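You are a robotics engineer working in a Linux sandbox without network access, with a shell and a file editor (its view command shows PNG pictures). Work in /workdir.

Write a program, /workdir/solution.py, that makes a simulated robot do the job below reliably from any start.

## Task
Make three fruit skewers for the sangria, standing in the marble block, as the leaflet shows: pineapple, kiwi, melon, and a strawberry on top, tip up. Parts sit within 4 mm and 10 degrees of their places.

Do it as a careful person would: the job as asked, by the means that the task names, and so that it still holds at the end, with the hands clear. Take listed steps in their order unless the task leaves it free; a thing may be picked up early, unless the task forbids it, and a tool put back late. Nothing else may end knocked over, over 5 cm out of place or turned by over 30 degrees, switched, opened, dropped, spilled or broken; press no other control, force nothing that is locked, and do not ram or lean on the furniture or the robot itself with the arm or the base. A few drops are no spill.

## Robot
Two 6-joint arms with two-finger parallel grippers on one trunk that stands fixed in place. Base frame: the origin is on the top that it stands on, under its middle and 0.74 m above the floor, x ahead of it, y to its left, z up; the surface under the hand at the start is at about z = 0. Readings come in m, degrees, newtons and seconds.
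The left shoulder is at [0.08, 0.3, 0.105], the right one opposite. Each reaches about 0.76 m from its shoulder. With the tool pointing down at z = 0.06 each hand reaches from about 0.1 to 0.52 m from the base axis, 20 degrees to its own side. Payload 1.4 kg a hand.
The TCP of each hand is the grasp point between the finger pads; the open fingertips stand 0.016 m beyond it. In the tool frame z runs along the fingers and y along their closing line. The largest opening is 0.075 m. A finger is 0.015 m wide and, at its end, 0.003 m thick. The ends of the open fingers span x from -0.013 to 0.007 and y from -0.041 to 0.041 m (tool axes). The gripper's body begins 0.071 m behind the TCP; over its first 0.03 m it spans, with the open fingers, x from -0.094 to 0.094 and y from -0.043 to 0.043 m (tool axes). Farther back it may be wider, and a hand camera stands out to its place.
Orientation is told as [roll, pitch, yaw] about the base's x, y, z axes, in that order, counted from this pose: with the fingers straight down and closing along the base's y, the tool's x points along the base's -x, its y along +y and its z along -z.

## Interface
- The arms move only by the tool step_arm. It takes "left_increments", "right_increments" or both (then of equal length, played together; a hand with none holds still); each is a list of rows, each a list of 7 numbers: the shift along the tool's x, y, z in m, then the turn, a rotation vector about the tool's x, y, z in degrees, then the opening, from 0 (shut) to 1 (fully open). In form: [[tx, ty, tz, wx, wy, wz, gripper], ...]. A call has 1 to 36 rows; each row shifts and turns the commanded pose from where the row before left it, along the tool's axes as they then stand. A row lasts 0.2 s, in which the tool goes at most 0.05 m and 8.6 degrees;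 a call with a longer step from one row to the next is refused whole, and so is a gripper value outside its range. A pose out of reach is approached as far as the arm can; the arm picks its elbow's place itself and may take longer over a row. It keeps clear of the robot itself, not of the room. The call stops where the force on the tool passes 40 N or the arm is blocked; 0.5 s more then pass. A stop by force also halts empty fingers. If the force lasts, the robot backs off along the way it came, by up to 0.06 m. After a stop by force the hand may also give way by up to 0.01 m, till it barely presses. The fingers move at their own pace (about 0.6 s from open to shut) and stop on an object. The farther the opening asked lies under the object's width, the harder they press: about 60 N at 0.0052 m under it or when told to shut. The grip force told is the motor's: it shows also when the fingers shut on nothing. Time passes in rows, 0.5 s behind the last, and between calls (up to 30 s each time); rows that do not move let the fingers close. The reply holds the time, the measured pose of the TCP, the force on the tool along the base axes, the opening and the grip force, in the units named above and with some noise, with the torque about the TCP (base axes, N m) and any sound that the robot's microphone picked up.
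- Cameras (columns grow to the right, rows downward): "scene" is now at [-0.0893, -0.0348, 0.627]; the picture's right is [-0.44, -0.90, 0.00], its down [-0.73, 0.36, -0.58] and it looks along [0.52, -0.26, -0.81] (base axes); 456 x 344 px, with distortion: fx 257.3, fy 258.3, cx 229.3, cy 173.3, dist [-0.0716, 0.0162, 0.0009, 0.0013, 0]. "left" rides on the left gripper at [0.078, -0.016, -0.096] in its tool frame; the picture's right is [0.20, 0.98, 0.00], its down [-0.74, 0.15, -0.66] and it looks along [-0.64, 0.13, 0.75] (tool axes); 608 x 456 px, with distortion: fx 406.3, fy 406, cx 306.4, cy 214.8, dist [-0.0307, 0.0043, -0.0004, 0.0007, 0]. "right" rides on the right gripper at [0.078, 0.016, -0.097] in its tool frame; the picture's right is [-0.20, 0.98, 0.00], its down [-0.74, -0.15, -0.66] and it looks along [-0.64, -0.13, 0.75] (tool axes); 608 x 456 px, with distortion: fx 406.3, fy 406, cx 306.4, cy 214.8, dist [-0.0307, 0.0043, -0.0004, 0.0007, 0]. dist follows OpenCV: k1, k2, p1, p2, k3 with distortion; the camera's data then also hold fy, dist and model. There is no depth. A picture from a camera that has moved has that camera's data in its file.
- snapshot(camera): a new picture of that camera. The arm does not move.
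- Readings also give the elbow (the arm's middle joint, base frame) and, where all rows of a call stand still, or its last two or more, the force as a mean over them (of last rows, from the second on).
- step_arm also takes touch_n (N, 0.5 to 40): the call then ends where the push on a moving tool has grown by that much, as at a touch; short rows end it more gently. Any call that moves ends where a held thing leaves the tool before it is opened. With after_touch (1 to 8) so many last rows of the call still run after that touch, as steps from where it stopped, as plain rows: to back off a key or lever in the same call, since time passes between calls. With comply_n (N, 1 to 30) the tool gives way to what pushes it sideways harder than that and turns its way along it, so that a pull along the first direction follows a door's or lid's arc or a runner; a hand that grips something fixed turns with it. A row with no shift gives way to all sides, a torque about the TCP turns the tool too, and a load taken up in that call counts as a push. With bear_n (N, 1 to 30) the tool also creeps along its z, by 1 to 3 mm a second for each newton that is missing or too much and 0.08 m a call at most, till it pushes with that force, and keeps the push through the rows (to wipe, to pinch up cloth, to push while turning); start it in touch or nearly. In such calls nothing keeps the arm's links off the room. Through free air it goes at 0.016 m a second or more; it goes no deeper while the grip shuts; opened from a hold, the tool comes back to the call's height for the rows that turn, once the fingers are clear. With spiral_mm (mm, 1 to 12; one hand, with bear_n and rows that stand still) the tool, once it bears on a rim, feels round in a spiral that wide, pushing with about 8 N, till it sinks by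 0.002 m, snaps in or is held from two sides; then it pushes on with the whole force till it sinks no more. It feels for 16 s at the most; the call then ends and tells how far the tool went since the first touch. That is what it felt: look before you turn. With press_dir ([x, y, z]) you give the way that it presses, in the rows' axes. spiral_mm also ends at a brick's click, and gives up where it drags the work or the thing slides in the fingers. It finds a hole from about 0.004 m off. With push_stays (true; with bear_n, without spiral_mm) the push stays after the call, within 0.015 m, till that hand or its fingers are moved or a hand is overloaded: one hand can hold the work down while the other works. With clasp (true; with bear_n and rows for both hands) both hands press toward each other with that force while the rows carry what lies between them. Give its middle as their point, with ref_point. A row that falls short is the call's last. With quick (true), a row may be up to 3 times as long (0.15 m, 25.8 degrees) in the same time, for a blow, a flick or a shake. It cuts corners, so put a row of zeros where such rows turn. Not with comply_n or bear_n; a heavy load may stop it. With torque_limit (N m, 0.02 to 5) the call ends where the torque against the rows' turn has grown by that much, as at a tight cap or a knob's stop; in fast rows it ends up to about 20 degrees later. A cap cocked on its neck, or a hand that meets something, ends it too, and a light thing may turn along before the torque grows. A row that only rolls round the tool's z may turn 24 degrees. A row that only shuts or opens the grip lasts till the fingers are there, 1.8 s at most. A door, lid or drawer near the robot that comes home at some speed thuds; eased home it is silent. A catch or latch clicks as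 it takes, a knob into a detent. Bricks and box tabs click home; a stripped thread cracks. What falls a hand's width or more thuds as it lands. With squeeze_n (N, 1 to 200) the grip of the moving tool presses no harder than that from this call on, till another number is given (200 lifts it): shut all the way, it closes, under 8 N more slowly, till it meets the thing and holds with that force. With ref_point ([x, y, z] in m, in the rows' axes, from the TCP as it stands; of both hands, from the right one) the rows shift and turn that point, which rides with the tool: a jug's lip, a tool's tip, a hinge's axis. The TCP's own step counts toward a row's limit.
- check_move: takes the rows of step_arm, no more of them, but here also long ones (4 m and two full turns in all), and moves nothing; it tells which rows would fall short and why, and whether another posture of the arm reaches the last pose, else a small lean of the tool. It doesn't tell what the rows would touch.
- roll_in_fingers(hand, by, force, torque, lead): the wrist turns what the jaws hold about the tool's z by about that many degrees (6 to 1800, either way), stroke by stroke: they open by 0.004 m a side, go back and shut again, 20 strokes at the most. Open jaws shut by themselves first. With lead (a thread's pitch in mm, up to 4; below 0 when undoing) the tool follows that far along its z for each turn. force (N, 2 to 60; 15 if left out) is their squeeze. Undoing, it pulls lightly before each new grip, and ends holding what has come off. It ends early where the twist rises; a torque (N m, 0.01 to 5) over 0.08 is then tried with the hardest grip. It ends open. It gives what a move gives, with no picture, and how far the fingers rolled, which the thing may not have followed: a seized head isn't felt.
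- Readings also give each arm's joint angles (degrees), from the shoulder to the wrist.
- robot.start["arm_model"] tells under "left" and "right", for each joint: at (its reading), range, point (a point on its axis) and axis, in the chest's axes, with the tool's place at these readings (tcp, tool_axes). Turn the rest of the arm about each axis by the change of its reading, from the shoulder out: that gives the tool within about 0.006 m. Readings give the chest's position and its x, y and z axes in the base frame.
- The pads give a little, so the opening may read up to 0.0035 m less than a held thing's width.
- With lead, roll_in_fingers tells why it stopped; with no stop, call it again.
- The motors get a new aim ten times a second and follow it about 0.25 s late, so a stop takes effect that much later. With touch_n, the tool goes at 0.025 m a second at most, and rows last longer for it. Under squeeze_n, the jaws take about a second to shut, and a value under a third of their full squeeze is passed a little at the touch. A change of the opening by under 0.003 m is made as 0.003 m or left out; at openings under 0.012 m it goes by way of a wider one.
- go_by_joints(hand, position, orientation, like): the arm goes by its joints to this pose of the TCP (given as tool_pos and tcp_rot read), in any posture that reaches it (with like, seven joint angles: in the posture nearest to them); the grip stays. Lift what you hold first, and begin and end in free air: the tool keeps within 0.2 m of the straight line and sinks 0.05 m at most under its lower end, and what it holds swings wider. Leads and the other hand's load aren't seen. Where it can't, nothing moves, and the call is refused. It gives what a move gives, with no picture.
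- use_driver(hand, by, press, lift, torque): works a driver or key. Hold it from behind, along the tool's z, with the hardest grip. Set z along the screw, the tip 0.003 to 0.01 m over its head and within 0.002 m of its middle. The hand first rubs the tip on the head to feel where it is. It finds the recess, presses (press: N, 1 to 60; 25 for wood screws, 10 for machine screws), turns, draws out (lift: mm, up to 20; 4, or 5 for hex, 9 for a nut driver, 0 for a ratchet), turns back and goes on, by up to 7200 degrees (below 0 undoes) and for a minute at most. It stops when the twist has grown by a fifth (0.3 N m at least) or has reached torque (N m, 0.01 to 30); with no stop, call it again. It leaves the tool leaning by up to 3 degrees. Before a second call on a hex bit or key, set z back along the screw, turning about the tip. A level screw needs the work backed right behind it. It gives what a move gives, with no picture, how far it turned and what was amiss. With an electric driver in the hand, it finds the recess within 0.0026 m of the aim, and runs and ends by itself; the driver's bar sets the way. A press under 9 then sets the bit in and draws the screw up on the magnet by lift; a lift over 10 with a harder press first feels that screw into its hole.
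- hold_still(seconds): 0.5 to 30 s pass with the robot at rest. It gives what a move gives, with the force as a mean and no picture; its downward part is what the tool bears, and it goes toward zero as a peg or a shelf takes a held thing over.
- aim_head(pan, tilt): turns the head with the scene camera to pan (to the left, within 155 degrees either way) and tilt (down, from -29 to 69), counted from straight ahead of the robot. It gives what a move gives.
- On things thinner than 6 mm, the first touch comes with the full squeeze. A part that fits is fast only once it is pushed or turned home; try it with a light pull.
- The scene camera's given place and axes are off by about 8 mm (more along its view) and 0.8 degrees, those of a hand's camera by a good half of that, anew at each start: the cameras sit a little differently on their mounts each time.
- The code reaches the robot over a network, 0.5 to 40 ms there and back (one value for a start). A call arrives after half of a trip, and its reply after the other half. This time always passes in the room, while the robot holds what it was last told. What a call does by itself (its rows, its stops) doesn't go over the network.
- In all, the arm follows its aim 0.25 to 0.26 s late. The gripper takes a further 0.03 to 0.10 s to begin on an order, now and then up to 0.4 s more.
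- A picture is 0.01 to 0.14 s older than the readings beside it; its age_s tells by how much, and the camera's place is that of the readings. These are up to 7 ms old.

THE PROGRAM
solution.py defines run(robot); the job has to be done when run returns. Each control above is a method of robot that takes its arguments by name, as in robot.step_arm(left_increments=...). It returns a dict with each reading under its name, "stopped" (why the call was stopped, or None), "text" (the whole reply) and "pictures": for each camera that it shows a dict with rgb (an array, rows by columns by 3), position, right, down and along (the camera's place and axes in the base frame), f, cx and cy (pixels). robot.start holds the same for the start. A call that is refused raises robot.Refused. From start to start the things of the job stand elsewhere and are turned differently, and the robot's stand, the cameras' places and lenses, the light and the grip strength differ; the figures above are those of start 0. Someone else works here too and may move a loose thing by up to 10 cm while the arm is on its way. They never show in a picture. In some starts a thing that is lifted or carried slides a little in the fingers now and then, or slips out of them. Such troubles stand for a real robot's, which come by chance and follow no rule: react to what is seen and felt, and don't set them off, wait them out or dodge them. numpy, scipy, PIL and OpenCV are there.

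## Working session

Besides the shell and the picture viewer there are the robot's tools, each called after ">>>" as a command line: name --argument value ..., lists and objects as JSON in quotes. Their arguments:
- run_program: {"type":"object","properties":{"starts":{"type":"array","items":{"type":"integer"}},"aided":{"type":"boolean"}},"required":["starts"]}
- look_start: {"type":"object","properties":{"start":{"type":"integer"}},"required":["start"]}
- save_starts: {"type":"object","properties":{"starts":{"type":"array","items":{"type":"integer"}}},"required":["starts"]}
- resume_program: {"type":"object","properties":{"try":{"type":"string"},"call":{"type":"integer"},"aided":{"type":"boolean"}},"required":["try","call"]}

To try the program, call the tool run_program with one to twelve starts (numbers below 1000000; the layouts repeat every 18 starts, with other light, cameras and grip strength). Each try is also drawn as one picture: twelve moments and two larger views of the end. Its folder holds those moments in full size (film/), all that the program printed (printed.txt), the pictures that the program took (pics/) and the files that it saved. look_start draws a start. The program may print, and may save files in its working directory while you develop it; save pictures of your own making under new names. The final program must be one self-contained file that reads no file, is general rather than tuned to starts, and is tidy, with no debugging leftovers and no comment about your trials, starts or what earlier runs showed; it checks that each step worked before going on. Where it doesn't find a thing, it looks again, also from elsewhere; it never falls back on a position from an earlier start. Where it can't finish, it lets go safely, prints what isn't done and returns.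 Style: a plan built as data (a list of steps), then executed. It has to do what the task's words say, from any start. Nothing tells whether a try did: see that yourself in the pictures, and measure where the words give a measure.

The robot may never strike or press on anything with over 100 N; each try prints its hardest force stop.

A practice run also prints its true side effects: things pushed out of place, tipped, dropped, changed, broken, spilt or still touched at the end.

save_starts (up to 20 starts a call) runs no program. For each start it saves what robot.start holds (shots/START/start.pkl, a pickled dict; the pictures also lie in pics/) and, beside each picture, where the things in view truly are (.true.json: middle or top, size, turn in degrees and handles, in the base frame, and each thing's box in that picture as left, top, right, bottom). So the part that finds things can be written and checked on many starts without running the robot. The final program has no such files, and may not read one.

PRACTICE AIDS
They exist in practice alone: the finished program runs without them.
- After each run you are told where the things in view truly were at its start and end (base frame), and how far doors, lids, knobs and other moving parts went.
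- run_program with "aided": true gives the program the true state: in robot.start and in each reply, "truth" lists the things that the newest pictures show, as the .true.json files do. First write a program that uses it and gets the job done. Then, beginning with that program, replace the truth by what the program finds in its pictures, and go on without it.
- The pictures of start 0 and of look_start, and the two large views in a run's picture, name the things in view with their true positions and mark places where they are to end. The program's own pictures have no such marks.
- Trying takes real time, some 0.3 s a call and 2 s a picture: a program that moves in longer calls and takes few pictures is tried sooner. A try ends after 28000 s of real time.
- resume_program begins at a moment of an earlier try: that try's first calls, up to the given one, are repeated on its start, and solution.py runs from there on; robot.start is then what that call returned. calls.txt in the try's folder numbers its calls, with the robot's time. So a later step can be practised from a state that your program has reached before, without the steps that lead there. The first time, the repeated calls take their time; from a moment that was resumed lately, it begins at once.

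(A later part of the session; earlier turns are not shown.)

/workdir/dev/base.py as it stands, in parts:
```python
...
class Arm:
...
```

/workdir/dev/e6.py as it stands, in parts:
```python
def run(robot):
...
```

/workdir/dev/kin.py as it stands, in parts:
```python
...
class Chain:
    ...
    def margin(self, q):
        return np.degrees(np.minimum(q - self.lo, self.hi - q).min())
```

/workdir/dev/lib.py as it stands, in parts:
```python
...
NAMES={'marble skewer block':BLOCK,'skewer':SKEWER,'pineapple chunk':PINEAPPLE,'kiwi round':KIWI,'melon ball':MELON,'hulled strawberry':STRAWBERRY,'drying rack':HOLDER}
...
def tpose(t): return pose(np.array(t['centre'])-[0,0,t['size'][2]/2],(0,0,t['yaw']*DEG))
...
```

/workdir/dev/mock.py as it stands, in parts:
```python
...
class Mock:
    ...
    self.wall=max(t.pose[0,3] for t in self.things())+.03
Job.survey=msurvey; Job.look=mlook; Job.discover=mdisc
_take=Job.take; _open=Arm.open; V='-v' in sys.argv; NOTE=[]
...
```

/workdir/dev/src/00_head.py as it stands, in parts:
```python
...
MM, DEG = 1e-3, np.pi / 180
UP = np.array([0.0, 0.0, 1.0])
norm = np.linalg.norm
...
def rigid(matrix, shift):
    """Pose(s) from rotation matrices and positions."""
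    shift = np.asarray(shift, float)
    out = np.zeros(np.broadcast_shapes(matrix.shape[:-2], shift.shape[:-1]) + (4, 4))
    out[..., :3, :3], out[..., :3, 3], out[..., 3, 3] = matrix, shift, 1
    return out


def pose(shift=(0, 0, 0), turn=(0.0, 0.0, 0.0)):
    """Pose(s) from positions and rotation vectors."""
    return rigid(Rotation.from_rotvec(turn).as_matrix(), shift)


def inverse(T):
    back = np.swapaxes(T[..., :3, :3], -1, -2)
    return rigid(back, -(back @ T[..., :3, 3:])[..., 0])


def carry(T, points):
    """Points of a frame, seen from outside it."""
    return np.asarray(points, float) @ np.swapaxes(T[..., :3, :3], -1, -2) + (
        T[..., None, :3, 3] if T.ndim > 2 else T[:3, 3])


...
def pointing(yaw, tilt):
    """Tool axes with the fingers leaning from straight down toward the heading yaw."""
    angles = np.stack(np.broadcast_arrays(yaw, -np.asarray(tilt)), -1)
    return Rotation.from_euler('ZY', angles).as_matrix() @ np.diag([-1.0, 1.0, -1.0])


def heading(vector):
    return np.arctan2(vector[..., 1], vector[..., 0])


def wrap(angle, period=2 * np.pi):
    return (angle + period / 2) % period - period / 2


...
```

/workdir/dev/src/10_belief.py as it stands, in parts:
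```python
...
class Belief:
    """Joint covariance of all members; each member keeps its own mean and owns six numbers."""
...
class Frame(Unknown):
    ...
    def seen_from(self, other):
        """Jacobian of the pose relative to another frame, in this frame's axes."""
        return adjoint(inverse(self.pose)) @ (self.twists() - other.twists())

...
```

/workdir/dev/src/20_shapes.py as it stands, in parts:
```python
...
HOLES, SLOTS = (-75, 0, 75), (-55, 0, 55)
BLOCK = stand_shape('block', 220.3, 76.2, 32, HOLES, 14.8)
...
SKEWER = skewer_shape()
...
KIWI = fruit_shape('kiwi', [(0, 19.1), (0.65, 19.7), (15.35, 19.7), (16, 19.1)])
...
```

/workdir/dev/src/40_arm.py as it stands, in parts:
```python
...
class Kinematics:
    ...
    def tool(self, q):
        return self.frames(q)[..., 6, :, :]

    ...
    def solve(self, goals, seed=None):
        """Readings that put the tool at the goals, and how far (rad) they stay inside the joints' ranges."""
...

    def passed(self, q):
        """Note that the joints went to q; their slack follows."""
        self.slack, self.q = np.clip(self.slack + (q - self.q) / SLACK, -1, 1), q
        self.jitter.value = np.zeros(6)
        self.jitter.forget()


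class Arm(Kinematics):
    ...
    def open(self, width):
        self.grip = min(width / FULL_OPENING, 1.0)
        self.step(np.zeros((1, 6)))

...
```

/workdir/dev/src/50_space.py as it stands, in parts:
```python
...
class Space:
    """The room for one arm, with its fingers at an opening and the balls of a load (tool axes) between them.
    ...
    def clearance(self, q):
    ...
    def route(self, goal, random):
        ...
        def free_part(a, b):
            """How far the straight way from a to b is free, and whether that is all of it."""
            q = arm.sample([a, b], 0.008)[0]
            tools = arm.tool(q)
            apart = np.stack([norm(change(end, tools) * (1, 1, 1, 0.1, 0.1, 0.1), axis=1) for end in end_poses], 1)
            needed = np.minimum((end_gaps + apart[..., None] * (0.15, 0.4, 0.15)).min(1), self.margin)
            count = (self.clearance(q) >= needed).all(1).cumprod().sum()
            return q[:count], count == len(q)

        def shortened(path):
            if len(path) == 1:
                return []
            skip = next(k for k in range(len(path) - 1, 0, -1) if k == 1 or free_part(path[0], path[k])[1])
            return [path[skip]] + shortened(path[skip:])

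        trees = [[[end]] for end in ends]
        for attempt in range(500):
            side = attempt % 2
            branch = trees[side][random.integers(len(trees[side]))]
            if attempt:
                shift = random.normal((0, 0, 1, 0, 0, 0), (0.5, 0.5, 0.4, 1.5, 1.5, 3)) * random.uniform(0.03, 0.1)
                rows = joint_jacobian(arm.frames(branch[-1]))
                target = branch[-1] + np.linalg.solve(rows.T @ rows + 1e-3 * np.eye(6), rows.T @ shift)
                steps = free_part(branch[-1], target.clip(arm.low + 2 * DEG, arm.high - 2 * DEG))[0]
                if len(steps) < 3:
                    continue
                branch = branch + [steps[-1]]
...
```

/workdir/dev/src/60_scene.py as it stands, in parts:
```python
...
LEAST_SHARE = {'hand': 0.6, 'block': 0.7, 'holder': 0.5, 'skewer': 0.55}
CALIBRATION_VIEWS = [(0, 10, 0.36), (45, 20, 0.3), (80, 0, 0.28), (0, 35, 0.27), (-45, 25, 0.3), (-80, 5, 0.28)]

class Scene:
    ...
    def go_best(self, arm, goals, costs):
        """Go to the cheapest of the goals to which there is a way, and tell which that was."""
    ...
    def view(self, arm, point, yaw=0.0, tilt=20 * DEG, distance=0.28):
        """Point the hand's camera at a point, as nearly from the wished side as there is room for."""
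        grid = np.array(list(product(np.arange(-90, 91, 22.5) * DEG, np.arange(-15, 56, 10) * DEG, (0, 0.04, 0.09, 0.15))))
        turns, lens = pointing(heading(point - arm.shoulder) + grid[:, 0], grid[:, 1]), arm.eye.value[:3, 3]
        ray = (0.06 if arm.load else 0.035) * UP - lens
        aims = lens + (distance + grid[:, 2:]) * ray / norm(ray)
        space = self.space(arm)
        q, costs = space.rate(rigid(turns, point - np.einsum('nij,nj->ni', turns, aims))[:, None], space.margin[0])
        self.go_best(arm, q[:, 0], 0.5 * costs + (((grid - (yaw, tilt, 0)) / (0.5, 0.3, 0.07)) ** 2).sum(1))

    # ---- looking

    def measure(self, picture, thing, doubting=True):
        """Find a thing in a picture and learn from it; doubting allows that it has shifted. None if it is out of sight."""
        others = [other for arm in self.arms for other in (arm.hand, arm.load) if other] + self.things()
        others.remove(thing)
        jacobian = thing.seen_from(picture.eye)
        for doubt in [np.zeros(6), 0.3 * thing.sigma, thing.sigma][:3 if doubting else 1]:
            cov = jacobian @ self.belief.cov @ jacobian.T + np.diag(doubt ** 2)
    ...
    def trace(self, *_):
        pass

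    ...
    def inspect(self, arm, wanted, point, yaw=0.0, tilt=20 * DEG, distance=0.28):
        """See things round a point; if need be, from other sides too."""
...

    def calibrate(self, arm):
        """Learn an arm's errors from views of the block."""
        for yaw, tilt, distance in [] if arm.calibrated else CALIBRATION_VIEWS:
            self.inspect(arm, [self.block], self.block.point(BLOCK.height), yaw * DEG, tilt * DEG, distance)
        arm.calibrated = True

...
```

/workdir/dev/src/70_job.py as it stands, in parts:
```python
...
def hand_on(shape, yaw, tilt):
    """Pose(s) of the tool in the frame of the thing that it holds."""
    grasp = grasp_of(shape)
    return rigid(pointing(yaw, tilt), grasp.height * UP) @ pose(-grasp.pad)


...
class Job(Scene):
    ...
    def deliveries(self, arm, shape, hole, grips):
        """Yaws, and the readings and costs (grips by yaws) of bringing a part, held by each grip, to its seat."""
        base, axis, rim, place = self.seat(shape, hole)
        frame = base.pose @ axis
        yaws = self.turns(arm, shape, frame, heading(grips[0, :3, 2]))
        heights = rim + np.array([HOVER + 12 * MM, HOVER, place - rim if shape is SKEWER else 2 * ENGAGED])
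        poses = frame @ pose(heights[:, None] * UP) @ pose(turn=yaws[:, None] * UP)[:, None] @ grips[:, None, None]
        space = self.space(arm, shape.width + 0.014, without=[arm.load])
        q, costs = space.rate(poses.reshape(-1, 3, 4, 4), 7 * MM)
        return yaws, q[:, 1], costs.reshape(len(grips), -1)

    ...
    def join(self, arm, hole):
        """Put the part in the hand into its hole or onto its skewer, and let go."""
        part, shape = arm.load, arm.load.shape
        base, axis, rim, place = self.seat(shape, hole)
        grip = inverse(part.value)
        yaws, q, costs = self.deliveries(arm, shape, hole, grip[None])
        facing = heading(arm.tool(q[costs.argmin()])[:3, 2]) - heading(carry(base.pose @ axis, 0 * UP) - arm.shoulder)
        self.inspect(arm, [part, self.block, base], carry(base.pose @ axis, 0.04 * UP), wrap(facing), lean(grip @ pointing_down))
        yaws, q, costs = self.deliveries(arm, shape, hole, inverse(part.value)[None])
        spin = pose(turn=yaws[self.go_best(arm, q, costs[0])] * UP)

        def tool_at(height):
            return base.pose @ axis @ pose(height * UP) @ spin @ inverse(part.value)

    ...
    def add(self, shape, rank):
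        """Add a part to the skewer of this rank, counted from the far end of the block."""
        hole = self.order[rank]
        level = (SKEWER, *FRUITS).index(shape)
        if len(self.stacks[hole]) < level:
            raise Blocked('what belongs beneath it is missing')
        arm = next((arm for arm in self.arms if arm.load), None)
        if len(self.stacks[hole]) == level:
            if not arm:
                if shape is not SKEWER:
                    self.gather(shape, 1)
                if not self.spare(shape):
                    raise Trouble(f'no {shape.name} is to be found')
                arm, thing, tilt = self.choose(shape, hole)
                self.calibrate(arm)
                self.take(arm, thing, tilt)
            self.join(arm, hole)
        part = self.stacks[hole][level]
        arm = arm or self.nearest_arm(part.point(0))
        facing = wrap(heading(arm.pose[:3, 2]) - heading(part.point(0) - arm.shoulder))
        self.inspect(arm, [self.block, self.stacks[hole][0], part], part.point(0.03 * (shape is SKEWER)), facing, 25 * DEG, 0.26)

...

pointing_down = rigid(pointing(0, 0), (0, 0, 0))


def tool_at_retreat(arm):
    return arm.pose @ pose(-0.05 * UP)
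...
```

```bash
cd /workdir; cat > dev/m1.py <<'E'
__name__='x'
exec(open('/workdir/dev/mock.py').read())
_route=Space.route
def route(self,goal,random):
    try: return _route(self,goal,random)
    except NoWay:
        a=self.arm; e=np.array([a.q,goal]); print('FAIL',np.degrees(e),self.clearance(e)/MM,a.tool(e)[:,:3,3],self.wall)
        for q0 in e:
          for dz in np.arange(0,.1,.015):
            q,room=a.solve(pose(dz*UP)@a.tool(q0),q0); print(dz.round(3),np.degrees(q),room.round(2),self.clearance(q[None])/MM)
        raise SystemExit
Space.route=route
run(Mock(int(sys.argv[1])))
E
python3 dev/m1.py 0 2>&1 | cut -c1-170 | tail -40
```

```text
FAIL [[ 17.94 -26.98 123.8   64.03 106.83  40.2 ]
 [  4.98  16.12  89.23  66.48  90.05   0.03]] [[ 66.36 110.13  68.76]
 [ 15.26  86.72 100.98]] [[ 0.25 -0.26  0.13]
 [ 0.39 -0.27  0.11]] 0.478
0.0 [ 17.94 -26.98 123.8   64.03 106.83  40.2 ] 0.42 [[ 66.36 110.13  68.76]]
0.015 [ 17.94 -26.47 120.09  67.23 106.83  40.2 ] 0.36 [[ 72.11 125.13  74.44]]
0.03 [ 17.94 -25.79 116.25  70.39 106.83  40.2 ] 0.31 [[ 77.85 140.12  79.96]]
0.045 [ 17.94 -24.94 112.27  73.52 106.83  40.2 ] 0.25 [[ 83.39 155.13  84.15]]
0.06 [ 17.94 -23.93 108.13  76.64 106.83  40.2 ] 0.2 [[ 87.34 170.13  89.31]]
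0.075 [ 17.94 -22.76 103.83  79.77 106.83  40.2 ] 0.14 [[ 91.29 185.13  91.77]]
0.09 [ 17.94 -21.42  99.33  82.93 106.83  40.2 ] 0.09 [[ 95.24 200.13  94.96]]
0.0 [ 4.98 16.12 89.23 66.48 90.05  0.03] 0.38 [[ 15.26  86.72 100.98]]
0.015 [ 4.98 16.12 85.81 69.89 90.05  0.03] 0.32 [[ 15.21 101.72  97.51]]
0.03 [ 4.98 16.33 82.13 73.36 90.05  0.03] 0.26 [[ 15.29 116.71  92.16]]
0.045 [ 4.98 16.77 78.12 76.93 90.05  0.03] 0.19 [[ 20.8  131.72  86.55]]
0.06 [ 4.98 17.45 73.76 80.61 90.05  0.03] 0.13 [[ 30.35 146.72  80.03]]
0.075 [ 4.98 18.42 68.96 84.45 90.05  0.03] 0.06 [[ 38.62 161.72  71.28]]
0.09 [ 4.98 19.71 63.61 88.   90.05  0.03] -1.0 [[ 44.77 176.61  63.55]]
```

```bash
cd /workdir; python3 - <<'E'
p='/workdir/dev/src/50_space.py'; s=open(p).read()
s=s.replace("(end_gaps + apart[..., None] * (0.15, 0.4, 0.15)).min(1), self.margin)","(end_gaps + apart[..., None] * (0.12, 0.4, 0.12)).min(1), margin)")
s=s.replace('''            side = attempt % 2
''','''            side, margin = attempt % 2, self.margin * (np.interp(attempt, (40, 200), (1, 0.45)), 1, 1)
''')
open(p,'w').write(s)
E
(timeout 550 python3 dev/mock.py 0 1 2 3 4 5 6 7 8 > /tmp/m0.txt 2>&1 &  timeout 550 python3 dev/mock.py 9 10 11 12 13 14 15 16 17 > /tmp/m1.txt 2>&1; wait); cat /tmp/m0.txt /tmp/m1.txt | uniq -c | cut -c1-250
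```

```text
      3    little seen skewer 29
      1 All three skewers are made.
      1 0 calls 236 pics 99 rows 1767 17s Rsk13/11 Rsk18/11 Rsk8/11 Rpi24/106 Rpi24/106 Rpi30/113 Rki30/105 Rki24/100 Rki24/83 Rme24/102 Rme24/102 Rme24/102 Rst24/119 Rst24/119 Rst24/119
      5 finding the block, the skewers and the fruit: the right arm cannot get there
      1 Not done: finding the block, the skewers and the fruit
      1 1 calls 4 pics 0 rows 74 0s 
      5 finding the block, the skewers and the fruit: the right arm cannot get there
      1 Not done: finding the block, the skewers and the fruit
      1 2 calls 4 pics 0 rows 74 0s 
      5 finding the block, the skewers and the fruit: the right arm cannot get there
      1 Not done: finding the block, the skewers and the fruit
      1 3 calls 4 pics 0 rows 78 0s 
      5 finding the block, the skewers and the fruit: the right arm cannot get there
      1 Not done: finding the block, the skewers and the fruit
      1 4 calls 4 pics 0 rows 78 0s 
      5 finding the block, the skewers and the fruit: the right arm cannot get there
      1 Not done: finding the block, the skewers and the fruit
      1 5 calls 4 pics 0 rows 74 0s 
      5 finding the block, the skewers and the fruit: the right arm cannot get there
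      1 Not done: finding the block, the skewers and the fruit
      1 6 calls 4 pics 0 rows 71 0s 
      5 finding the block, the skewers and the fruit: the right arm cannot get there
      1 Not done: finding the block, the skewers and the fruit
      1 7 calls 4 pics 0 rows 74 0s 
      5 finding the block, the skewers and the fruit: the right arm cannot get there
      1 Not done: finding the block, the skewers and the fruit
      1 8 calls 4 pics 0 rows 74 0s 
      1    little seen block 11
      1    little seen block 13
      1    little seen block 15
      5 pineapple 3: no pineapple is to be found
      1 Not done: pineapple 3
      1 9 calls 106 pics 45 rows 1204 6s Rsk23/11 Rsk23/11 Lsk18/11 Rpi30/106 Rpi36/72
      5 finding the block, the skewers and the fruit: the right arm cannot get there
      1 Not done: finding the block, the skewers and the fruit
      1 10 calls 4 pics 0 rows 74 0s 
      5 finding the block, the skewers and the fruit: the right arm cannot get there
      1 Not done: finding the block, the skewers and the fruit
      1 11 calls 4 pics 0 rows 73 0s 
      1 All three skewers are made.
      1 12 calls 227 pics 99 rows 1753 15s Rsk13/11 Rsk13/11 Rsk13/11 Rpi24/100 Rpi12/100 Rpi24/106 Rki30/100 Rki24/94 Rki42/78 Rme30/102 Rme30/107 Rme36/107 Rst24/119 Rst24/119 Rst30/122
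      5 finding the block, the skewers and the fruit: the right arm cannot get there
      1 Not done: finding the block, the skewers and the fruit
      1 13 calls 4 pics 0 rows 71 0s 
      5 finding the block, the skewers and the fruit: the left arm cannot get there
      1 Not done: finding the block, the skewers and the fruit
      1 14 calls 4 pics 0 rows 78 0s 
      5 finding the block, the skewers and the fruit: the right arm cannot get there
      1 Not done: finding the block, the skewers and the fruit
      1 15 calls 4 pics 0 rows 79 0s 
      5 finding the block, the skewers and the fruit: the right arm cannot get there
      1 Not done: finding the block, the skewers and the fruit
      1 16 calls 4 pics 0 rows 74 0s 
      5 finding the block, the skewers and the fruit: the right arm cannot get there
      1 Not done: finding the block, the skewers and the fruit
      1 17 calls 4 pics 0 rows 73 0s 
```

```bash
cd /workdir; cat > dev/m2.py <<'E'
__name__='x'
exec(open('/workdir/dev/mock.py').read())
_rate=Space.rate
def rate(self,poses,least):
    q,c=_rate(self,poses,least)
    if not np.isfinite(c).any():
        q,room=self.arm.solve(poses); ok=room.min(1)>2*DEG; print(ok.sum(),len(ok),self.wall); print(np.c_[np.degrees(q[ok,0]),self.clearance(q[ok,0])/MM][::12]); raise SystemExit
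    return q,c
Space.rate=rate
run(Mock(int(sys.argv[1])))
E
python3 dev/m2.py 8 2>&1 | cut -c1-170 | tail -20
```

```text
    ~~~~~~~~~~^^^^^^^^^^^^^^^^^^^^^^
  File "/workdir/dev/src/70_job.py", line 176, in prepare
    self.calibrate(arm)
    ~~~~~~~~~~~~~~^^^^^
  File "/workdir/dev/src/60_scene.py", line 143, in calibrate
    self.inspect(arm, [self.block], self.block.point(BLOCK.height), yaw * DEG, tilt * DEG, distance)
    ~~~~~~~~~~~~^^^^^^^^^^^^^^^^^^^^^^^^^^^^^^^^^^^^^^^^^^^^^^^^^^^^^^^^^^^^^^^^^^^^^^^^^^^^^^^^^^^^
  File "/workdir/dev/src/60_scene.py", line 134, in inspect
    self.view(arm, point, yaw + aside * DEG, tilt, distance)
    ~~~~~~~~~^^^^^^^^^^^^^^^^^^^^^^^^^^^^^^^^^^^^^^^^^^^^^^^
  File "/workdir/dev/src/60_scene.py", line 77, in view
    q, costs = space.rate(rigid(turns, point - np.einsum('nij,nj->ni', turns, aims))[:, None], space.margin[0])
               ~~~~~~~~~~^^^^^^^^^^^^^^^^^^^^^^^^^^^^^^^^^^^^^^^^^^^^^^^^^^^^^^^^^^^^^^^^^^^^^^^^^^^^^^^^^^^^^^
  File "/workdir/dev/m2.py", line 7, in rate
    q,room=self.arm.solve(poses); ok=room.min(1)>2*DEG; print(ok.sum(),len(ok),self.wall); print(np.c_[np.degrees(q[ok,0]),self.clearance(q[ok,0])/MM][::12]); raise Syste
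                                                                                                                           ~~~~~~~~~~~~~~^^^^^^^^^
  File "/workdir/dev/src/50_space.py", line 35, in clearance
    things = np.min([(gaps - balls[:, 3]).min(1), link_gaps.reshape(len(q), -1).min(1), wall_gaps.min(1)], 0)
                                                  ~~~~~~~~~~~~~~~~~^^^^^^^^^^^^
ValueError: cannot reshape array of size 0 into shape (0,newaxis)
```

```bash
cd /workdir; sed -i 's/print(np.c_.*; raise/print(np.degrees(q[::40,0]),room[::40].T,gap(self.arm.tool(q[::40,0]),poses[::40,0])*1e3,np.degrees(self.arm.low)); raise/' dev/m2.py; python3 dev/m2.py 8 2>&1 | cut -c1-170 | tail -20
```

```text
0 288 0.484
[[ -14.05   -0.44   71.92   88.     75.18   79.96]
 [  22.07   -6.75   82.17   88.     95.01   93.93]
 [  63.    -15.23  103.12   88.    113.09  114.39]
 [ 115.99  -14.24  128.02   88.    119.98  118.  ]
 [   4.07   22.8    16.78   88.     93.67  -13.64]
 [ -26.47  -21.92   91.52   88.     85.4   -67.05]
 [ -66.98   -5.63   95.31   88.     68.76 -118.  ]
 [ -67.29   34.32   68.41   88.     60.02 -118.  ]] [[-1. -1. -1. -1. -1. -1. -1. -1.]] [[ -81.99   20.33  -27.77   95.59  385.56    0.03]
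 [ -62.51  -25.5   -20.61 -109.51  268.41   -0.01]
 [ -26.61  -52.5    -8.52 -217.92  110.44   -0.03]
 [  31.07  -38.77   18.84   71.57 -181.1  -490.09]
 [-238.82  -17.48 -130.43  -83.85 1154.16   -0.15]
 [ -72.72   36.03  -26.33  155.48  313.79    0.01]
 [ -23.21   67.37   -7.68  216.56  102.83  248.64]
 [ -30.97  110.55   16.94  249.09  -35.01  683.09]] [-148.  -88.    2.  -88.    2. -118.]
```

```bash
cd /workdir; python3 - <<'E'
p='/workdir/dev/src/60_scene.py'; s=open(p).read()
s=s.replace("np.arange(-15, 56, 10) * DEG, (0, 0.04, 0.09, 0.15))))","np.arange(-15, 56, 10) * DEG, VIEW_DISTANCES)))")
s=s.replace("(distance + grid[:, 2:])","grid[:, 2:]").replace("(grid - (yaw, tilt, 0))","(grid - (yaw, tilt, distance))")
s=s.replace("CALIBRATION_VIEWS = [(0, 10, 0.36)","VIEW_DISTANCES = (0.19, 0.22, 0.25, 0.28, 0.32, 0.37)\nCALIBRATION_VIEWS = [(0, 10, 0.32)")
open(p,'w').write(s)
E
cat > dev/mall.sh <<'E'
(timeout 550 python3 dev/mock.py 0 1 2 3 4 5 6 7 8 > /tmp/m0.txt 2>&1 &  timeout 550 python3 dev/mock.py 9 10 11 12 13 14 15 16 17 > /tmp/m1.txt 2>&1; wait); cat /tmp/m0.txt /tmp/m1.txt | grep -v 'All three' | uniq | cut -c1-250
E
export OMP_NUM_THREADS=1 OPENBLAS_NUM_THREADS=1; bash dev/mall.sh
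```

```text
0 calls 225 pics 99 rows 1714 16s Rsk13/11 Rsk18/11 Rsk8/11 Rpi24/106 Rpi24/106 Rpi30/113 Rki30/105 Rki24/100 Rki24/83 Rme24/102 Rme24/102 Rme24/102 Rst24/119 Rst24/119 Rst24/119
skewer 3: the right arm cannot get there
Not done: skewer 3
1 calls 48 pics 22 rows 441 5s Rsk13/11 Rsk18/10 Rsk18
   little seen block 25
   little seen block 28
skewer 3: the right arm cannot get there
Not done: skewer 3
2 calls 47 pics 22 rows 443 4s Rsk18/11 Rsk13/10 Rsk18
3 calls 264 pics 105 rows 2384 17s Lsk23/11 Rsk23/11 Rsk13/11 Rpi24/106 Lpi24/106 Rpi24/86 Rki30/105 Rki24/94 Lki30/89 Lme24/102 Lme24/102 Rme24/102 Rst24/119 Rst24/119 Rst30/122
skewer 3: the right arm cannot get there
Not done: skewer 3
4 calls 48 pics 22 rows 480 4s Rsk13/11 Rsk18/10 Rsk18
5 calls 226 pics 99 rows 1850 19s Rsk13/11 Rsk18/11 Rsk18/10 Rpi24/79 Rpi24/106 Rpi30/93 Rki24/83 Rki24/89 Rki30/117 Rme24/102 Rme24/102 Rme30/116 Rst24/119 Rst24/119 Rst30/122
skewer 3: the right arm cannot get there
Not done: skewer 3
6 calls 48 pics 22 rows 498 6s Rsk13/11 Rsk18/10 Rsk18
   little seen skewer 21
   little seen skewer 25
7 calls 226 pics 99 rows 1853 17s Rsk13/11 Rsk18/10 Rsk18/10 Rpi24/113 Rpi18/86 Rpi30/79 Rki24/111 Rki30/89 Rki30/111 Rme24/107 Rme24/102 Rme30/112 Rst24/119 Rst24/119 Rst30/119
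8 calls 228 pics 99 rows 1917 20s Rsk13/11 Rsk13/10 Rsk18/10 Rpi24/86 Rpi30/107 Rpi24/141 Rki24/83 Rki24/89 Rki30/111 Rme24/102 Rme30/107 Rme30/107 Rst24/119 Rst30/119 Rst30/119
   little seen block 11
   little seen block 13
melon 3: no melon can be brought there
Not done: melon 3
9 calls 197 pics 81 rows 2019 14s Rsk23/11 Rsk23/11 Lsk18/11 Lpi36/113 Rpi30/79 Lpi24/79 Lki30/111 Rki30/111 Lki30/78 Lme30/107 Lme24/107
pineapple 3: the right arm cannot get there
Not done: pineapple 3
10 calls 96 pics 45 rows 801 8s Rsk13/11 Rsk18/10 Rsk13/10 Rpi18/86 Rpi30/100 Rpi30
   little seen skewer 17
   little seen skewer 28
11 calls 228 pics 99 rows 1898 16s Rsk13/11 Rsk23/10 Rsk18/10 Rpi24/86 Rpi24/79 Rpi30/79 Rki24/83 Rki24/83 Rki30/117 Rme24/102 Rme24/107 Rme30/112 Rst24/119 Rst24/119 Rst30/122
12 calls 231 pics 99 rows 1834 17s Rsk13/11 Rsk13/11 Rsk13/11 Rpi24/100 Rpi12/100 Rpi24/106 Rki30/100 Rki24/94 Rki42/78 Rme30/102 Rme30/107 Rme36/102 Rst24/119 Rst24/119 Rst30/122
   little seen skewer 22
13 calls 227 pics 99 rows 1922 23s Rsk13/11 Rsk13/10 Rsk13/10 Rpi24/93 Rpi24/107 Rpi30/100 Rki24/83 Rki30/111 Rki30/100 Rme24/107 Rme30/112 Rme30/107 Rst24/119 Rst24/119 Rst30/122
   little seen block 21
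   little seen block 25
   little seen block 15
   little seen skewer 25
14 calls 229 pics 100 rows 1893 17s Lsk18/11 Lsk23/11 Lsk18/10 Lpi24/106 Lpi24/86 Lpi30/79 Lki24/105 Lki30/83 Lki30/105 Lme24/107 Lme30/107 Lme24/102 Lst24/119 Lst36/122 Lst42/125
skewer 3: the right arm cannot get there
Not done: skewer 3
15 calls 48 pics 22 rows 494 6s Rsk13/11 Rsk23/10 Rsk18
skewer 3: the right arm cannot get there
Not done: skewer 3
16 calls 49 pics 22 rows 465 8s Rsk13/11 Rsk18/10 Rsk18
skewer 3: the right arm cannot get there
Not done: skewer 3
17 calls 48 pics 22 rows 457 8s Rsk13/11 Rsk18/10 Rsk13
```

```bash
cd /workdir; python3 - <<'E'
p='/workdir/dev/src/60_scene.py'; s=open(p).read()
i=s.index("        grid = np.array(list(product(np.arange(-90"); j=s.index("    # ---- looking")
s=s[:i]+'''        wish, latitude = np.array([yaw, tilt, distance, 0, 0]), np.array([0.5, 0.3, 0.06, 0.025, 0.03])
        strays = self.random.normal(size=(700, 5)) * np.linspace(0.1, 2.5, 700)[:, None]
        views = (wish + strays * latitude).clip((-2, -0.4, 0.17, -0.06, -0.015), (2, 1.0, 0.42, 0.06, 0.1))
        turns, lens = pointing(heading(point - arm.shoulder) + views[:, 0], views[:, 1]), arm.eye.value[:3, 3]
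        rays = np.c_[np.zeros(len(views)), views[:, 3:]] + (0.06 if arm.load else 0.035) * UP - lens
        aims = lens + views[:, 2:3] * rays / norm(rays, axis=1, keepdims=True)
        space = self.space(arm)
        q, costs = space.rate(rigid(turns, point - np.einsum('nij,nj->ni', turns, aims))[:, None], space.margin[0])
        self.go_best(arm, q[:, 0], 0.5 * costs + (((views - wish) / latitude) ** 2).sum(1))

'''+s[j:]
s=s.replace("VIEW_DISTANCES = (0.19, 0.22, 0.25, 0.28, 0.32, 0.37)\n","")
open(p,'w').write(s)
p='/workdir/dev/src/70_job.py'; s=open(p).read()
i=s.index("        grip = inverse(part.value)\n"); j=s.index("        def tool_at(height)")
s=s[:i]+'''        if shape is not SKEWER or self.unsure(arm, base):
            q, costs = self.deliveries(arm, shape, hole, inverse(part.value)[None])[1:]
            point, tool = carry(base.pose @ axis, 0.05 * UP), arm.tool(q[costs.argmin()])
            self.inspect(arm, [part, self.block, base], point, *arm.bearing(tool, point), 0.27)
        yaws, q, costs = self.deliveries(arm, shape, hole, inverse(part.value)[None])
        spin = pose(turn=yaws[self.go_best(arm, q, costs[0])] * UP)

'''+s[j:]
s=s.replace("pointing_down = rigid(pointing(0, 0), (0, 0, 0))\n\n\n","")
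s=s.replace("""        facing = wrap(heading(arm.pose[:3, 2]) - heading(part.point(0) - arm.shoulder))
        self.inspect(arm, [self.block, self.stacks[hole][0], part], part.point(0.03 * (shape is SKEWER)), facing, 25 * DEG, 0.26)""","""        point = part.point(0.05 * (shape is SKEWER))
        self.inspect(arm, [self.block, self.stacks[hole][0], part], point, arm.bearing(arm.pose, point)[0], 25 * DEG, 0.26)""")
s=s.replace("return yaws, q[:, 1], costs.reshape(len(grips), -1)","return yaws, q[:, int(shape is not SKEWER)], costs.reshape(len(grips), -1)")
open(p,'w').write(s)
p='/workdir/dev/src/60_scene.py'; s=open(p).read()
s=s.replace('''    def calibrate(self''','''    def unsure(self, arm, thing):
        jacobian = thing.seen_from(arm.eye)[:3]
        return np.trace(jacobian @ self.belief.cov @ jacobian.T) > (6 * MM) ** 2

    def calibrate(self''')
open(p,'w').write(s)
p='/workdir/dev/src/40_arm.py'; s=open(p).read()
s=s.replace('''    def passed(self''','''    def bearing(self, tool, point):
        """Yaw of a tool pose, counted from the way from the shoulder to a point, and its tilt."""
        return wrap(heading(tool[:3, 1]) - np.pi / 2 - heading(point - self.shoulder)), np.arcsin(-tool[2, 0])

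    def passed(self''')
open(p,'w').write(s)
E
sed -i 's/^Job.survey=msurvey;/Job.unsure=lambda *a:False; Job.survey=msurvey;/' dev/mock.py
export OMP_NUM_THREADS=1 OPENBLAS_NUM_THREADS=1; bash dev/mall.sh
```

```text
   little seen skewer 23
   little seen skewer 26
0 calls 229 pics 96 rows 1784 29s Rsk13/11 Rsk18/11 Rsk8/11 Rpi24/106 Rpi24/106 Rpi30/113 Rki30/105 Rki24/100 Rki24/83 Rme24/102 Rme24/102 Rme24/102 Rst24/119 Rst24/119 Rst24/119
   little seen block 27
pineapple 3: the right arm cannot follow a straight line there
   little seen skewer 24
   little seen skewer 20
   little seen skewer 25
   little seen skewer 27
   little seen skewer 13
   little seen skewer 24
   little seen skewer 6
   little seen skewer 24
1 calls 236 pics 96 rows 1964 24s Rsk13/11 Rsk18/10 Rsk18/10 Rpi24/106 Rpi24/86 Rpi30/148 Rki24/111 Rki24/83 Rki30/117 Rme24/107 Rme30/107 Rme30/121 Rst24/119 Rst24/119 Rst30/119
   little seen block 24
   little seen block 29
   little seen block 22
pineapple 3: no pineapple can be brought there
Not done: pineapple 3
2 calls 96 pics 36 rows 792 7s Rsk18/11 Rsk13/10 Rsk18/10 Rpi24/86 Rpi30/107
   little seen skewer 25
   little seen skewer 29
   little seen skewer 28
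3 calls 251 pics 102 rows 2363 18s Lsk23/11 Rsk23/11 Rsk13/11 Rpi24/106 Lpi24/106 Rpi24/79 Rki30/105 Rki24/94 Lki30/89 Lme24/102 Lme24/102 Rme24/102 Rst24/119 Rst24/119 Rst30/122
   little seen block 26
pineapple 3: no pineapple can be brought there
Not done: pineapple 3
4 calls 95 pics 36 rows 771 8s Rsk13/11 Rsk18/10 Rsk18/10 Rpi24/86 Rpi30/86
   little seen skewer 26
   little seen skewer 27
5 calls 235 pics 96 rows 1729 16s Rsk13/11 Rsk18/11 Rsk18/10 Rpi24/79 Rpi24/106 Rpi30/93 Rki24/83 Rki24/89 Rki30/117 Rme24/102 Rme24/102 Rme30/116 Rst24/119 Rst24/119 Rst30/122
   little seen block 27
skewer 3: the right arm cannot follow a straight line there
skewer 3: the right arm cannot get there
Not done: skewer 3
6 calls 65 pics 23 rows 496 75s Rsk13/11 Rsk18/10 Rsk18/10
   little seen skewer 20
   little seen skewer 22
   little seen skewer 9
   little seen skewer 22
   little seen skewer 15
   little seen skewer 23
7 calls 237 pics 96 rows 1934 20s Rsk13/11 Rsk18/10 Rsk18/10 Rpi24/113 Rpi18/86 Rpi30/79 Rki24/111 Rki30/89 Rki30/111 Rme24/107 Rme24/102 Rme30/112 Rst24/119 Rst24/119 Rst30/119
   little seen block 29
   little seen skewer 22
   little seen skewer 28
8 calls 237 pics 96 rows 1853 18s Rsk13/11 Rsk13/10 Rsk18/10 Rpi24/86 Rpi30/107 Rpi24/141 Rki24/83 Rki24/89 Rki30/111 Rme24/102 Rme30/107 Rme30/107 Rst24/119 Rst30/119 Rst30/119
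   little seen block 10
   little seen block 14
   little seen block 11
melon 3: no melon can be brought there
Not done: melon 3
9 calls 198 pics 78 rows 2002 26s Rsk23/11 Rsk23/11 Lsk18/11 Lpi36/106 Rpi30/79 Lpi24/79 Lki30/111 Rki30/111 Lki30/78 Lme30/107 Lme24/107
pineapple 3: the right arm cannot get there
Not done: pineapple 3
10 calls 106 pics 42 rows 790 10s Rsk13/11 Rsk18/10 Rsk13/10 Rpi18/86 Rpi30/100 Rpi30
   little seen skewer 27
   little seen skewer 28
11 calls 235 pics 96 rows 1914 21s Rsk13/11 Rsk23/10 Rsk18/10 Rpi24/86 Rpi24/79 Rpi30/79 Rki24/83 Rki24/83 Rki30/117 Rme24/102 Rme24/107 Rme30/112 Rst24/119 Rst24/119 Rst30/122
   little seen skewer 29
12 calls 229 pics 96 rows 1824 19s Rsk13/11 Rsk13/11 Rsk13/11 Rpi24/100 Rpi12/100 Rpi24/106 Rki30/100 Rki24/94 Rki42/78 Rme30/102 Rme30/107 Rme36/102 Rst24/119 Rst24/119 Rst30/122
   little seen skewer 25
   little seen skewer 23
13 calls 237 pics 96 rows 1971 19s Rsk13/11 Rsk13/10 Rsk13/10 Rpi24/93 Rpi24/107 Rpi30/100 Rki24/83 Rki30/111 Rki30/100 Rme24/107 Rme30/112 Rme30/107 Rst24/119 Rst24/119 Rst30/122
   little seen block 21
   little seen block 26
   little seen block 8
   little seen skewer 24
14 calls 229 pics 96 rows 1918 16s Lsk18/11 Lsk23/11 Lsk18/10 Lpi24/106 Lpi24/86 Lpi30/79 Lki24/105 Lki30/89 Lki30/105 Lme24/107 Lme30/102 Lme24/102 Lst24/119 Lst36/122 Lst42/125
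   little seen block 29
pineapple 3: the right arm cannot follow a straight line there
   little seen skewer 21
   little seen skewer 9
15 calls 231 pics 96 rows 2018 18s Rsk13/11 Rsk23/10 Rsk18/10 Rpi18/86 Rpi18/86 Rpi24/148 Rki24/83 Rki30/122 Rki30/117 Rme24/102 Rme30/121 Rme30/116 Rst24/119 Rst30/122 Rst30/122
   little seen block 25
pineapple 3: the right arm cannot follow a straight line there
   little seen skewer 28
   little seen melon 29
   little seen skewer 5
   little seen skewer 24
   little seen skewer 29
16 calls 248 pics 96 rows 2043 18s Rsk13/11 Rsk18/10 Rsk18/10 Rpi24/79 Rpi24/86 Rpi36/107 Rki24/105 Rki24/100 Rki30/128 Rme24/107 Rme30/116 Rme30/125 Rst24/119 Rst30/119 Rst30/125
   little seen skewer 26
17 calls 232 pics 96 rows 1982 21s Rsk13/11 Rsk18/10 Rsk13/10 Rpi24/79 Rpi30/86 Rpi24/155 Rki24/83 Rki30/100 Rki30/117 Rme24/102 Rme30/102 Rme30/116 Rst24/119 Rst30/122 Rst30/122
```

```bash
cd /workdir; cat > dev/m3.py <<'E'
__name__='x'
exec(open('/workdir/dev/mock.py').read())
for n in range(18):
    r=Mock(n); t=[t for t in r.truth if NAMES.get(t['name']) is BLOCK][0]; B=tpose(t); H=carry(B,[(x*MM,0,0) for x in HOLES]); d=H-(.08,-.3 if n!=14 else .3,0); k=norm(d,axis=1).argmin()
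    print(n,'r %.3f'%norm(d[k]),'az %d'%np.degrees(heading(d[k])),'off %d'%np.degrees(wrap(t['yaw']*DEG-heading(d[k]),np.pi/2)),end=' | ')
print()
a=Arm(Mock(0),Belief(),'right'); a.calibrated=True; sp=Space(a,POLE,1,.043)
yaws=np.arange(-135,136,15)
for r in(.095,.11,.13):
    print('r',r,' '.join('%4d'%y for y in yaws))
    for t in range(6,55,6):
        row=''
        P=pose(np.array([[.08+r,-.3,z] for z in(.185,.155)]))[None]@hand_on(KIWI,yaws*DEG,t*DEG)[:,None]
        q,room=a.solve(P); c=sp.clearance(q.reshape(-1,6)).reshape(len(yaws),2,3).min(1); room=room.min(1)
        print('%6d '%t,' '.join('   .' if ro<0 else '%2d/%s'%(min(ro/DEG,99),'x' if cc[2]<0 else min(9,int(cc[2]/.005))) for ro,cc in zip(room,c)))
E
python3 dev/m3.py
```

```text
0 r 0.255 az 13 off -3 | 1 r 0.118 az -10 off -15 | 2 r 0.102 az -31 off 44 | 3 r 0.251 az 48 off 2 | 4 r 0.095 az 26 off -43 | 5 r 0.177 az -34 off -32 | 6 r 0.079 az 8 off -15 | 7 r 0.137 az -16 off -7 | 8 r 0.141 az 16 off 26 | 9 r 0.294 az 65 off 18 | 10 r 0.140 az -34 off -9 | 11 r 0.133 az -22 off 30 | 12 r 0.283 az 63 off -6 | 13 r 0.151 az 24 off 14 | 14 r 0.184 az -38 off 36 | 15 r 0.126 az 44 off 19 | 16 r 0.105 az 37 off -36 | 17 r 0.130 az -52 off -38 | 
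r 0.095 -135 -120 -105  -90  -75  -60  -45  -30  -15    0   15   30   45   60   75   90  105  120  135
     6     .    .    .    .    .    .    .    .    .    .    .    .    .    .    .    .    .    .    .
    12     .    .    .    .    .    .    .    .    .    .    .    .    .    .    .    .    .    .    .
    18     .    .    .    .    .    .    .    .    .    .    .    .    .    .    .    .    .    .    .
    24     .    .    .    .    .    .    .    .  1/3  2/x  1/x    .    .    .    .    .    .    .    .
    30     .    .    .    .    .    .    .    .  3/3  5/x  3/x    .    .    .    .    .    .    .    .
    36     .    .    .    .    .    .    .    .  4/2  8/x  5/x    .    .    .    .    .    .    .    .
    42     .    .    .    .    .    .    .    .  3/2 11/x  3/x    .    .    .    .    .    .    .    .
    48     .    .    .    .    .    .    .    .    .    .    .    .    .    .    .    .    .    .    .
    54     .    .    .    .    .    .    .    .    .    .    .    .    .    .    .    .    .    .    .
r 0.11 -135 -120 -105  -90  -75  -60  -45  -30  -15    0   15   30   45   60   75   90  105  120  135
     6     .    .    .    .    .    .    .    .    .    .    .    .    .    .    .    .    .    .    .
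    12     .    .    .    .    .    .    .    .    .    .    .    .    .    .    .    .    .    .    .
    18     .    .    .    .    .    .    .    .  0/3  0/0  0/0    .    .    .    .    .    .    .    .
    24     .    .    .    .    .    .    .  0/9  3/3  4/x  3/x  0/3    .    .    .    .    .    .    .
    30     .    .    .    .    .    .    .  1/8  6/3  7/x  6/x  1/3    .    .    .    .    .    .    .
    36     .    .    .    .    .    .    .  1/8  8/3 11/x  8/x  1/2    .    .    .    .    .    .    .
    42     .    .    .    .    .    .    .    .  9/2 14/x  9/x    .    .    .    .    .    .    .    .
    48     .    .    .    .    .    .    .    .  7/0 18/x  7/x    .    .    .    .    .    .    .    .
    54     .    .    .    .    .    .    .    .    . 14/x    .    .    .    .    .    .    .    .    .
r 0.13 -135 -120 -105  -90  -75  -60  -45  -30  -15    0   15   30   45   60   75   90  105  120  135
     6     .    .    .    .    .    .    .    .    .    .    .    .    .    .    .    .    .    .    .
    12     .    .    .    .    .    .    .    .    .    .    .    .    .    .    .    .    .    .    .
    18     .    .    .    .    .    .    .  1/9  2/5  3/1  2/1  1/4    .    .    .    .    .    .    .
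    24     .    .    .    .    .    .    .  3/9  6/5  7/1  6/1  3/4    .    .    .    .    .    .    .
    30     .    .    .    .    .    .    .  5/9  9/4 11/0  9/0  5/3    .    .    .    .    .    .    .
    36     .    .    .    .    .    .    .  6/8 12/3 14/x 12/x  6/3    .    .    .    .    .    .    .
    42     .    .    .    .    .    .    .  6/7 15/2 18/x 15/x  6/2    .    .    .    .    .    .    .
    48     .    .    .    .    .    .    .  4/5 16/1 22/x 16/x  4/0    .    .    .    .    .    .    .
    54     .    .    .    .    .    .    .    . 15/x 18/x 15/x    .    .    .    .    .    .    .    .
```

```bash
cd /workdir; cat > dev/m3.py <<'E'
__name__='x'
exec(open('/workdir/dev/mock.py').read())
yaws=np.arange(-40,41,5)
for n in (6,4,2):
    r=Mock(n); t=[t for t in r.truth if NAMES.get(t['name']) is BLOCK][0]; B=tpose(t); H=carry(B,[(x*MM,0,0) for x in HOLES]); d=H-(.08,-.3,0); h=H[norm(d,axis=1).argmin()]
    for side,ts in(('right',range(24,49,6)),('left',range(42,67,6))):
        a=Arm(r,Belief(),side); a.calibrated=True; sp=Space(a,POLE,1,.043); nat=heading(h-a.shoulder)
        print(n,side,h,'aligned at',round(np.degrees(wrap(t['yaw']*DEG-nat,np.pi/2)))); print('       ',' '.join('%4d'%y for y in yaws))
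        for tl in ts:
            P=pose(h+np.array([[0,0,z] for z in(.18,.16)]))[None]@hand_on(KIWI,nat+yaws*DEG,tl*DEG)[:,None]
            q,room=a.solve(P); c=sp.clearance(q.reshape(-1,6)).reshape(len(yaws),2,3).min(1); room=room.min(1)
            print('%6d '%tl,' '.join('   .' if ro<0 else '%2d/%s'%(min(ro/DEG,99),'x' if cc[2]<0 else min(9,int(cc[2]/.005))) for ro,cc in zip(room,c)))
E
python3 dev/m3.py
```

```text
6 right [ 0.16 -0.29  0.  ] aligned at -14
         -40  -35  -30  -25  -20  -15  -10   -5    0    5   10   15   20   25   30   35   40
    24     .    .    .    .    .    .  0/1  0/x  0/x  0/x  0/x    .    .    .    .    .    .
    30     .    .    .    .    .  1/3  2/1  3/x  3/x  3/x  2/x  1/x    .    .    .    .    .
    36     .    .    .    .    .  0/3  3/1  5/x  6/x  5/x  3/x  0/x    .    .    .    .    .
    42     .    .    .    .    .    .    .    .    .    .    .    .    .    .    .    .    .
    48     .    .    .    .    .    .    .    .    .    .    .    .    .    .    .    .    .
6 left [ 0.16 -0.29  0.  ] aligned at -17
         -40  -35  -30  -25  -20  -15  -10   -5    0    5   10   15   20   25   30   35   40
    42     .    .    .    .    .    .    .    .    .    .    .    .    .    .    .    .    .
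    48     .    .    .    .    . 24/9 29/9 31/9 32/9 31/9 29/9 24/9    .    .    .    .    .
    54     . 23/9 35/9 42/9 47/9 50/9 52/9 53/9 54/9 53/9 52/9 50/9 47/9 42/9 35/9 23/9    .
    60  39/9 48/9 54/9 58/9 62/9 64/9 66/9 67/9 67/9 67/9 66/9 64/9 62/9 58/9 54/9 48/9 39/9
    66  42/9 47/9 53/9 58/9 64/9 70/9 76/9 78/9 78/9 78/9 76/9 70/9 64/9 58/9 53/9 47/9 42/9
4 right [ 0.17 -0.26  0.  ] aligned at -39
         -40  -35  -30  -25  -20  -15  -10   -5    0    5   10   15   20   25   30   35   40
    24     .    .    .  0/6  1/5  1/3  2/1  2/0  2/x  2/x  2/x  1/x  1/x  0/1    .    .    .
    30     .    .    .  1/7  2/5  4/3  5/1  5/x  5/x  5/x  5/x  4/x  2/x  1/1    .    .    .
    36     .    .    .    .  2/5  5/3  7/1  8/x  9/x  8/x  7/x  5/x  2/x    .    .    .    .
    42     .    .    .    .    .  3/3  7/1 10/x 12/x 10/x  7/x  3/x    .    .    .    .    .
    48     .    .    .    .    .    .    .    .    .    .    .    .    .    .    .    .    .
4 left [ 0.17 -0.26  0.  ] aligned at -28
         -40  -35  -30  -25  -20  -15  -10   -5    0    5   10   15   20   25   30   35   40
    42     .    .    .    .    . 15/9 23/9 25/9 26/9 25/9 23/9 15/9    .    .    .    .    .
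    48     . 23/9 30/9 35/9 39/9 41/9 43/9 44/9 44/9 44/9 43/9 41/9 39/9 35/9 30/9 23/9    .
    54  34/9 41/9 46/9 50/9 53/9 55/9 57/9 58/9 58/9 58/9 57/9 55/9 53/9 50/9 46/9 41/9 34/9
    60  46/9 50/9 55/9 60/9 65/9 68/9 70/9 71/9 71/9 71/9 70/9 68/9 65/9 60/9 55/9 50/9 46/9
    66  42/9 47/9 52/9 58/9 63/9 69/9 75/9 81/9 81/9 81/9 75/9 69/9 63/9 58/9 52/9 47/9 42/9
2 right [ 0.17 -0.35  0.  ] aligned at 40
         -40  -35  -30  -25  -20  -15  -10   -5    0    5   10   15   20   25   30   35   40
    24     .    .    .  1/7  2/5  2/3  3/1  3/0  3/x  3/x  3/x  2/x  2/0  1/1    .    .    .
    30     .    .  0/8  2/7  3/5  5/3  6/1  6/0  7/x  6/x  6/x  5/x  3/0  2/1  0/3    .    .
    36     .    .    .  2/6  4/5  6/3  8/1  9/x 10/x  9/x  8/x  6/x  4/x  2/1    .    .    .
    42     .    .    .    .  2/4  6/2  9/1 12/x 13/x 12/x  9/x  6/x  2/x    .    .    .    .
    48     .    .    .    .    .    .  6/0 13/x 16/x 13/x  6/x    .    .    .    .    .    .
2 left [ 0.17 -0.35  0.  ] aligned at 4
         -40  -35  -30  -25  -20  -15  -10   -5    0    5   10   15   20   25   30   35   40
    42     .    .    .    .    .    .    .    .    .    .    .    .    .    .    .    .    .
    48     .    .    .    .    .    .    .    .    .    .    .    .    .    .    .    .    .
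    54     .    .    .    .    .    .    .    .    .    .    .    .    .    .    .    .    .
    60     .    .    .    .    .    . 19/9 24/9 25/9 24/9 19/9    .    .    .    .    .    .
    66     .    . 19/9 33/9 40/9 44/9 47/9 49/9 49/9 49/9 47/9 44/9 40/9 33/9 20/9    .    .
```

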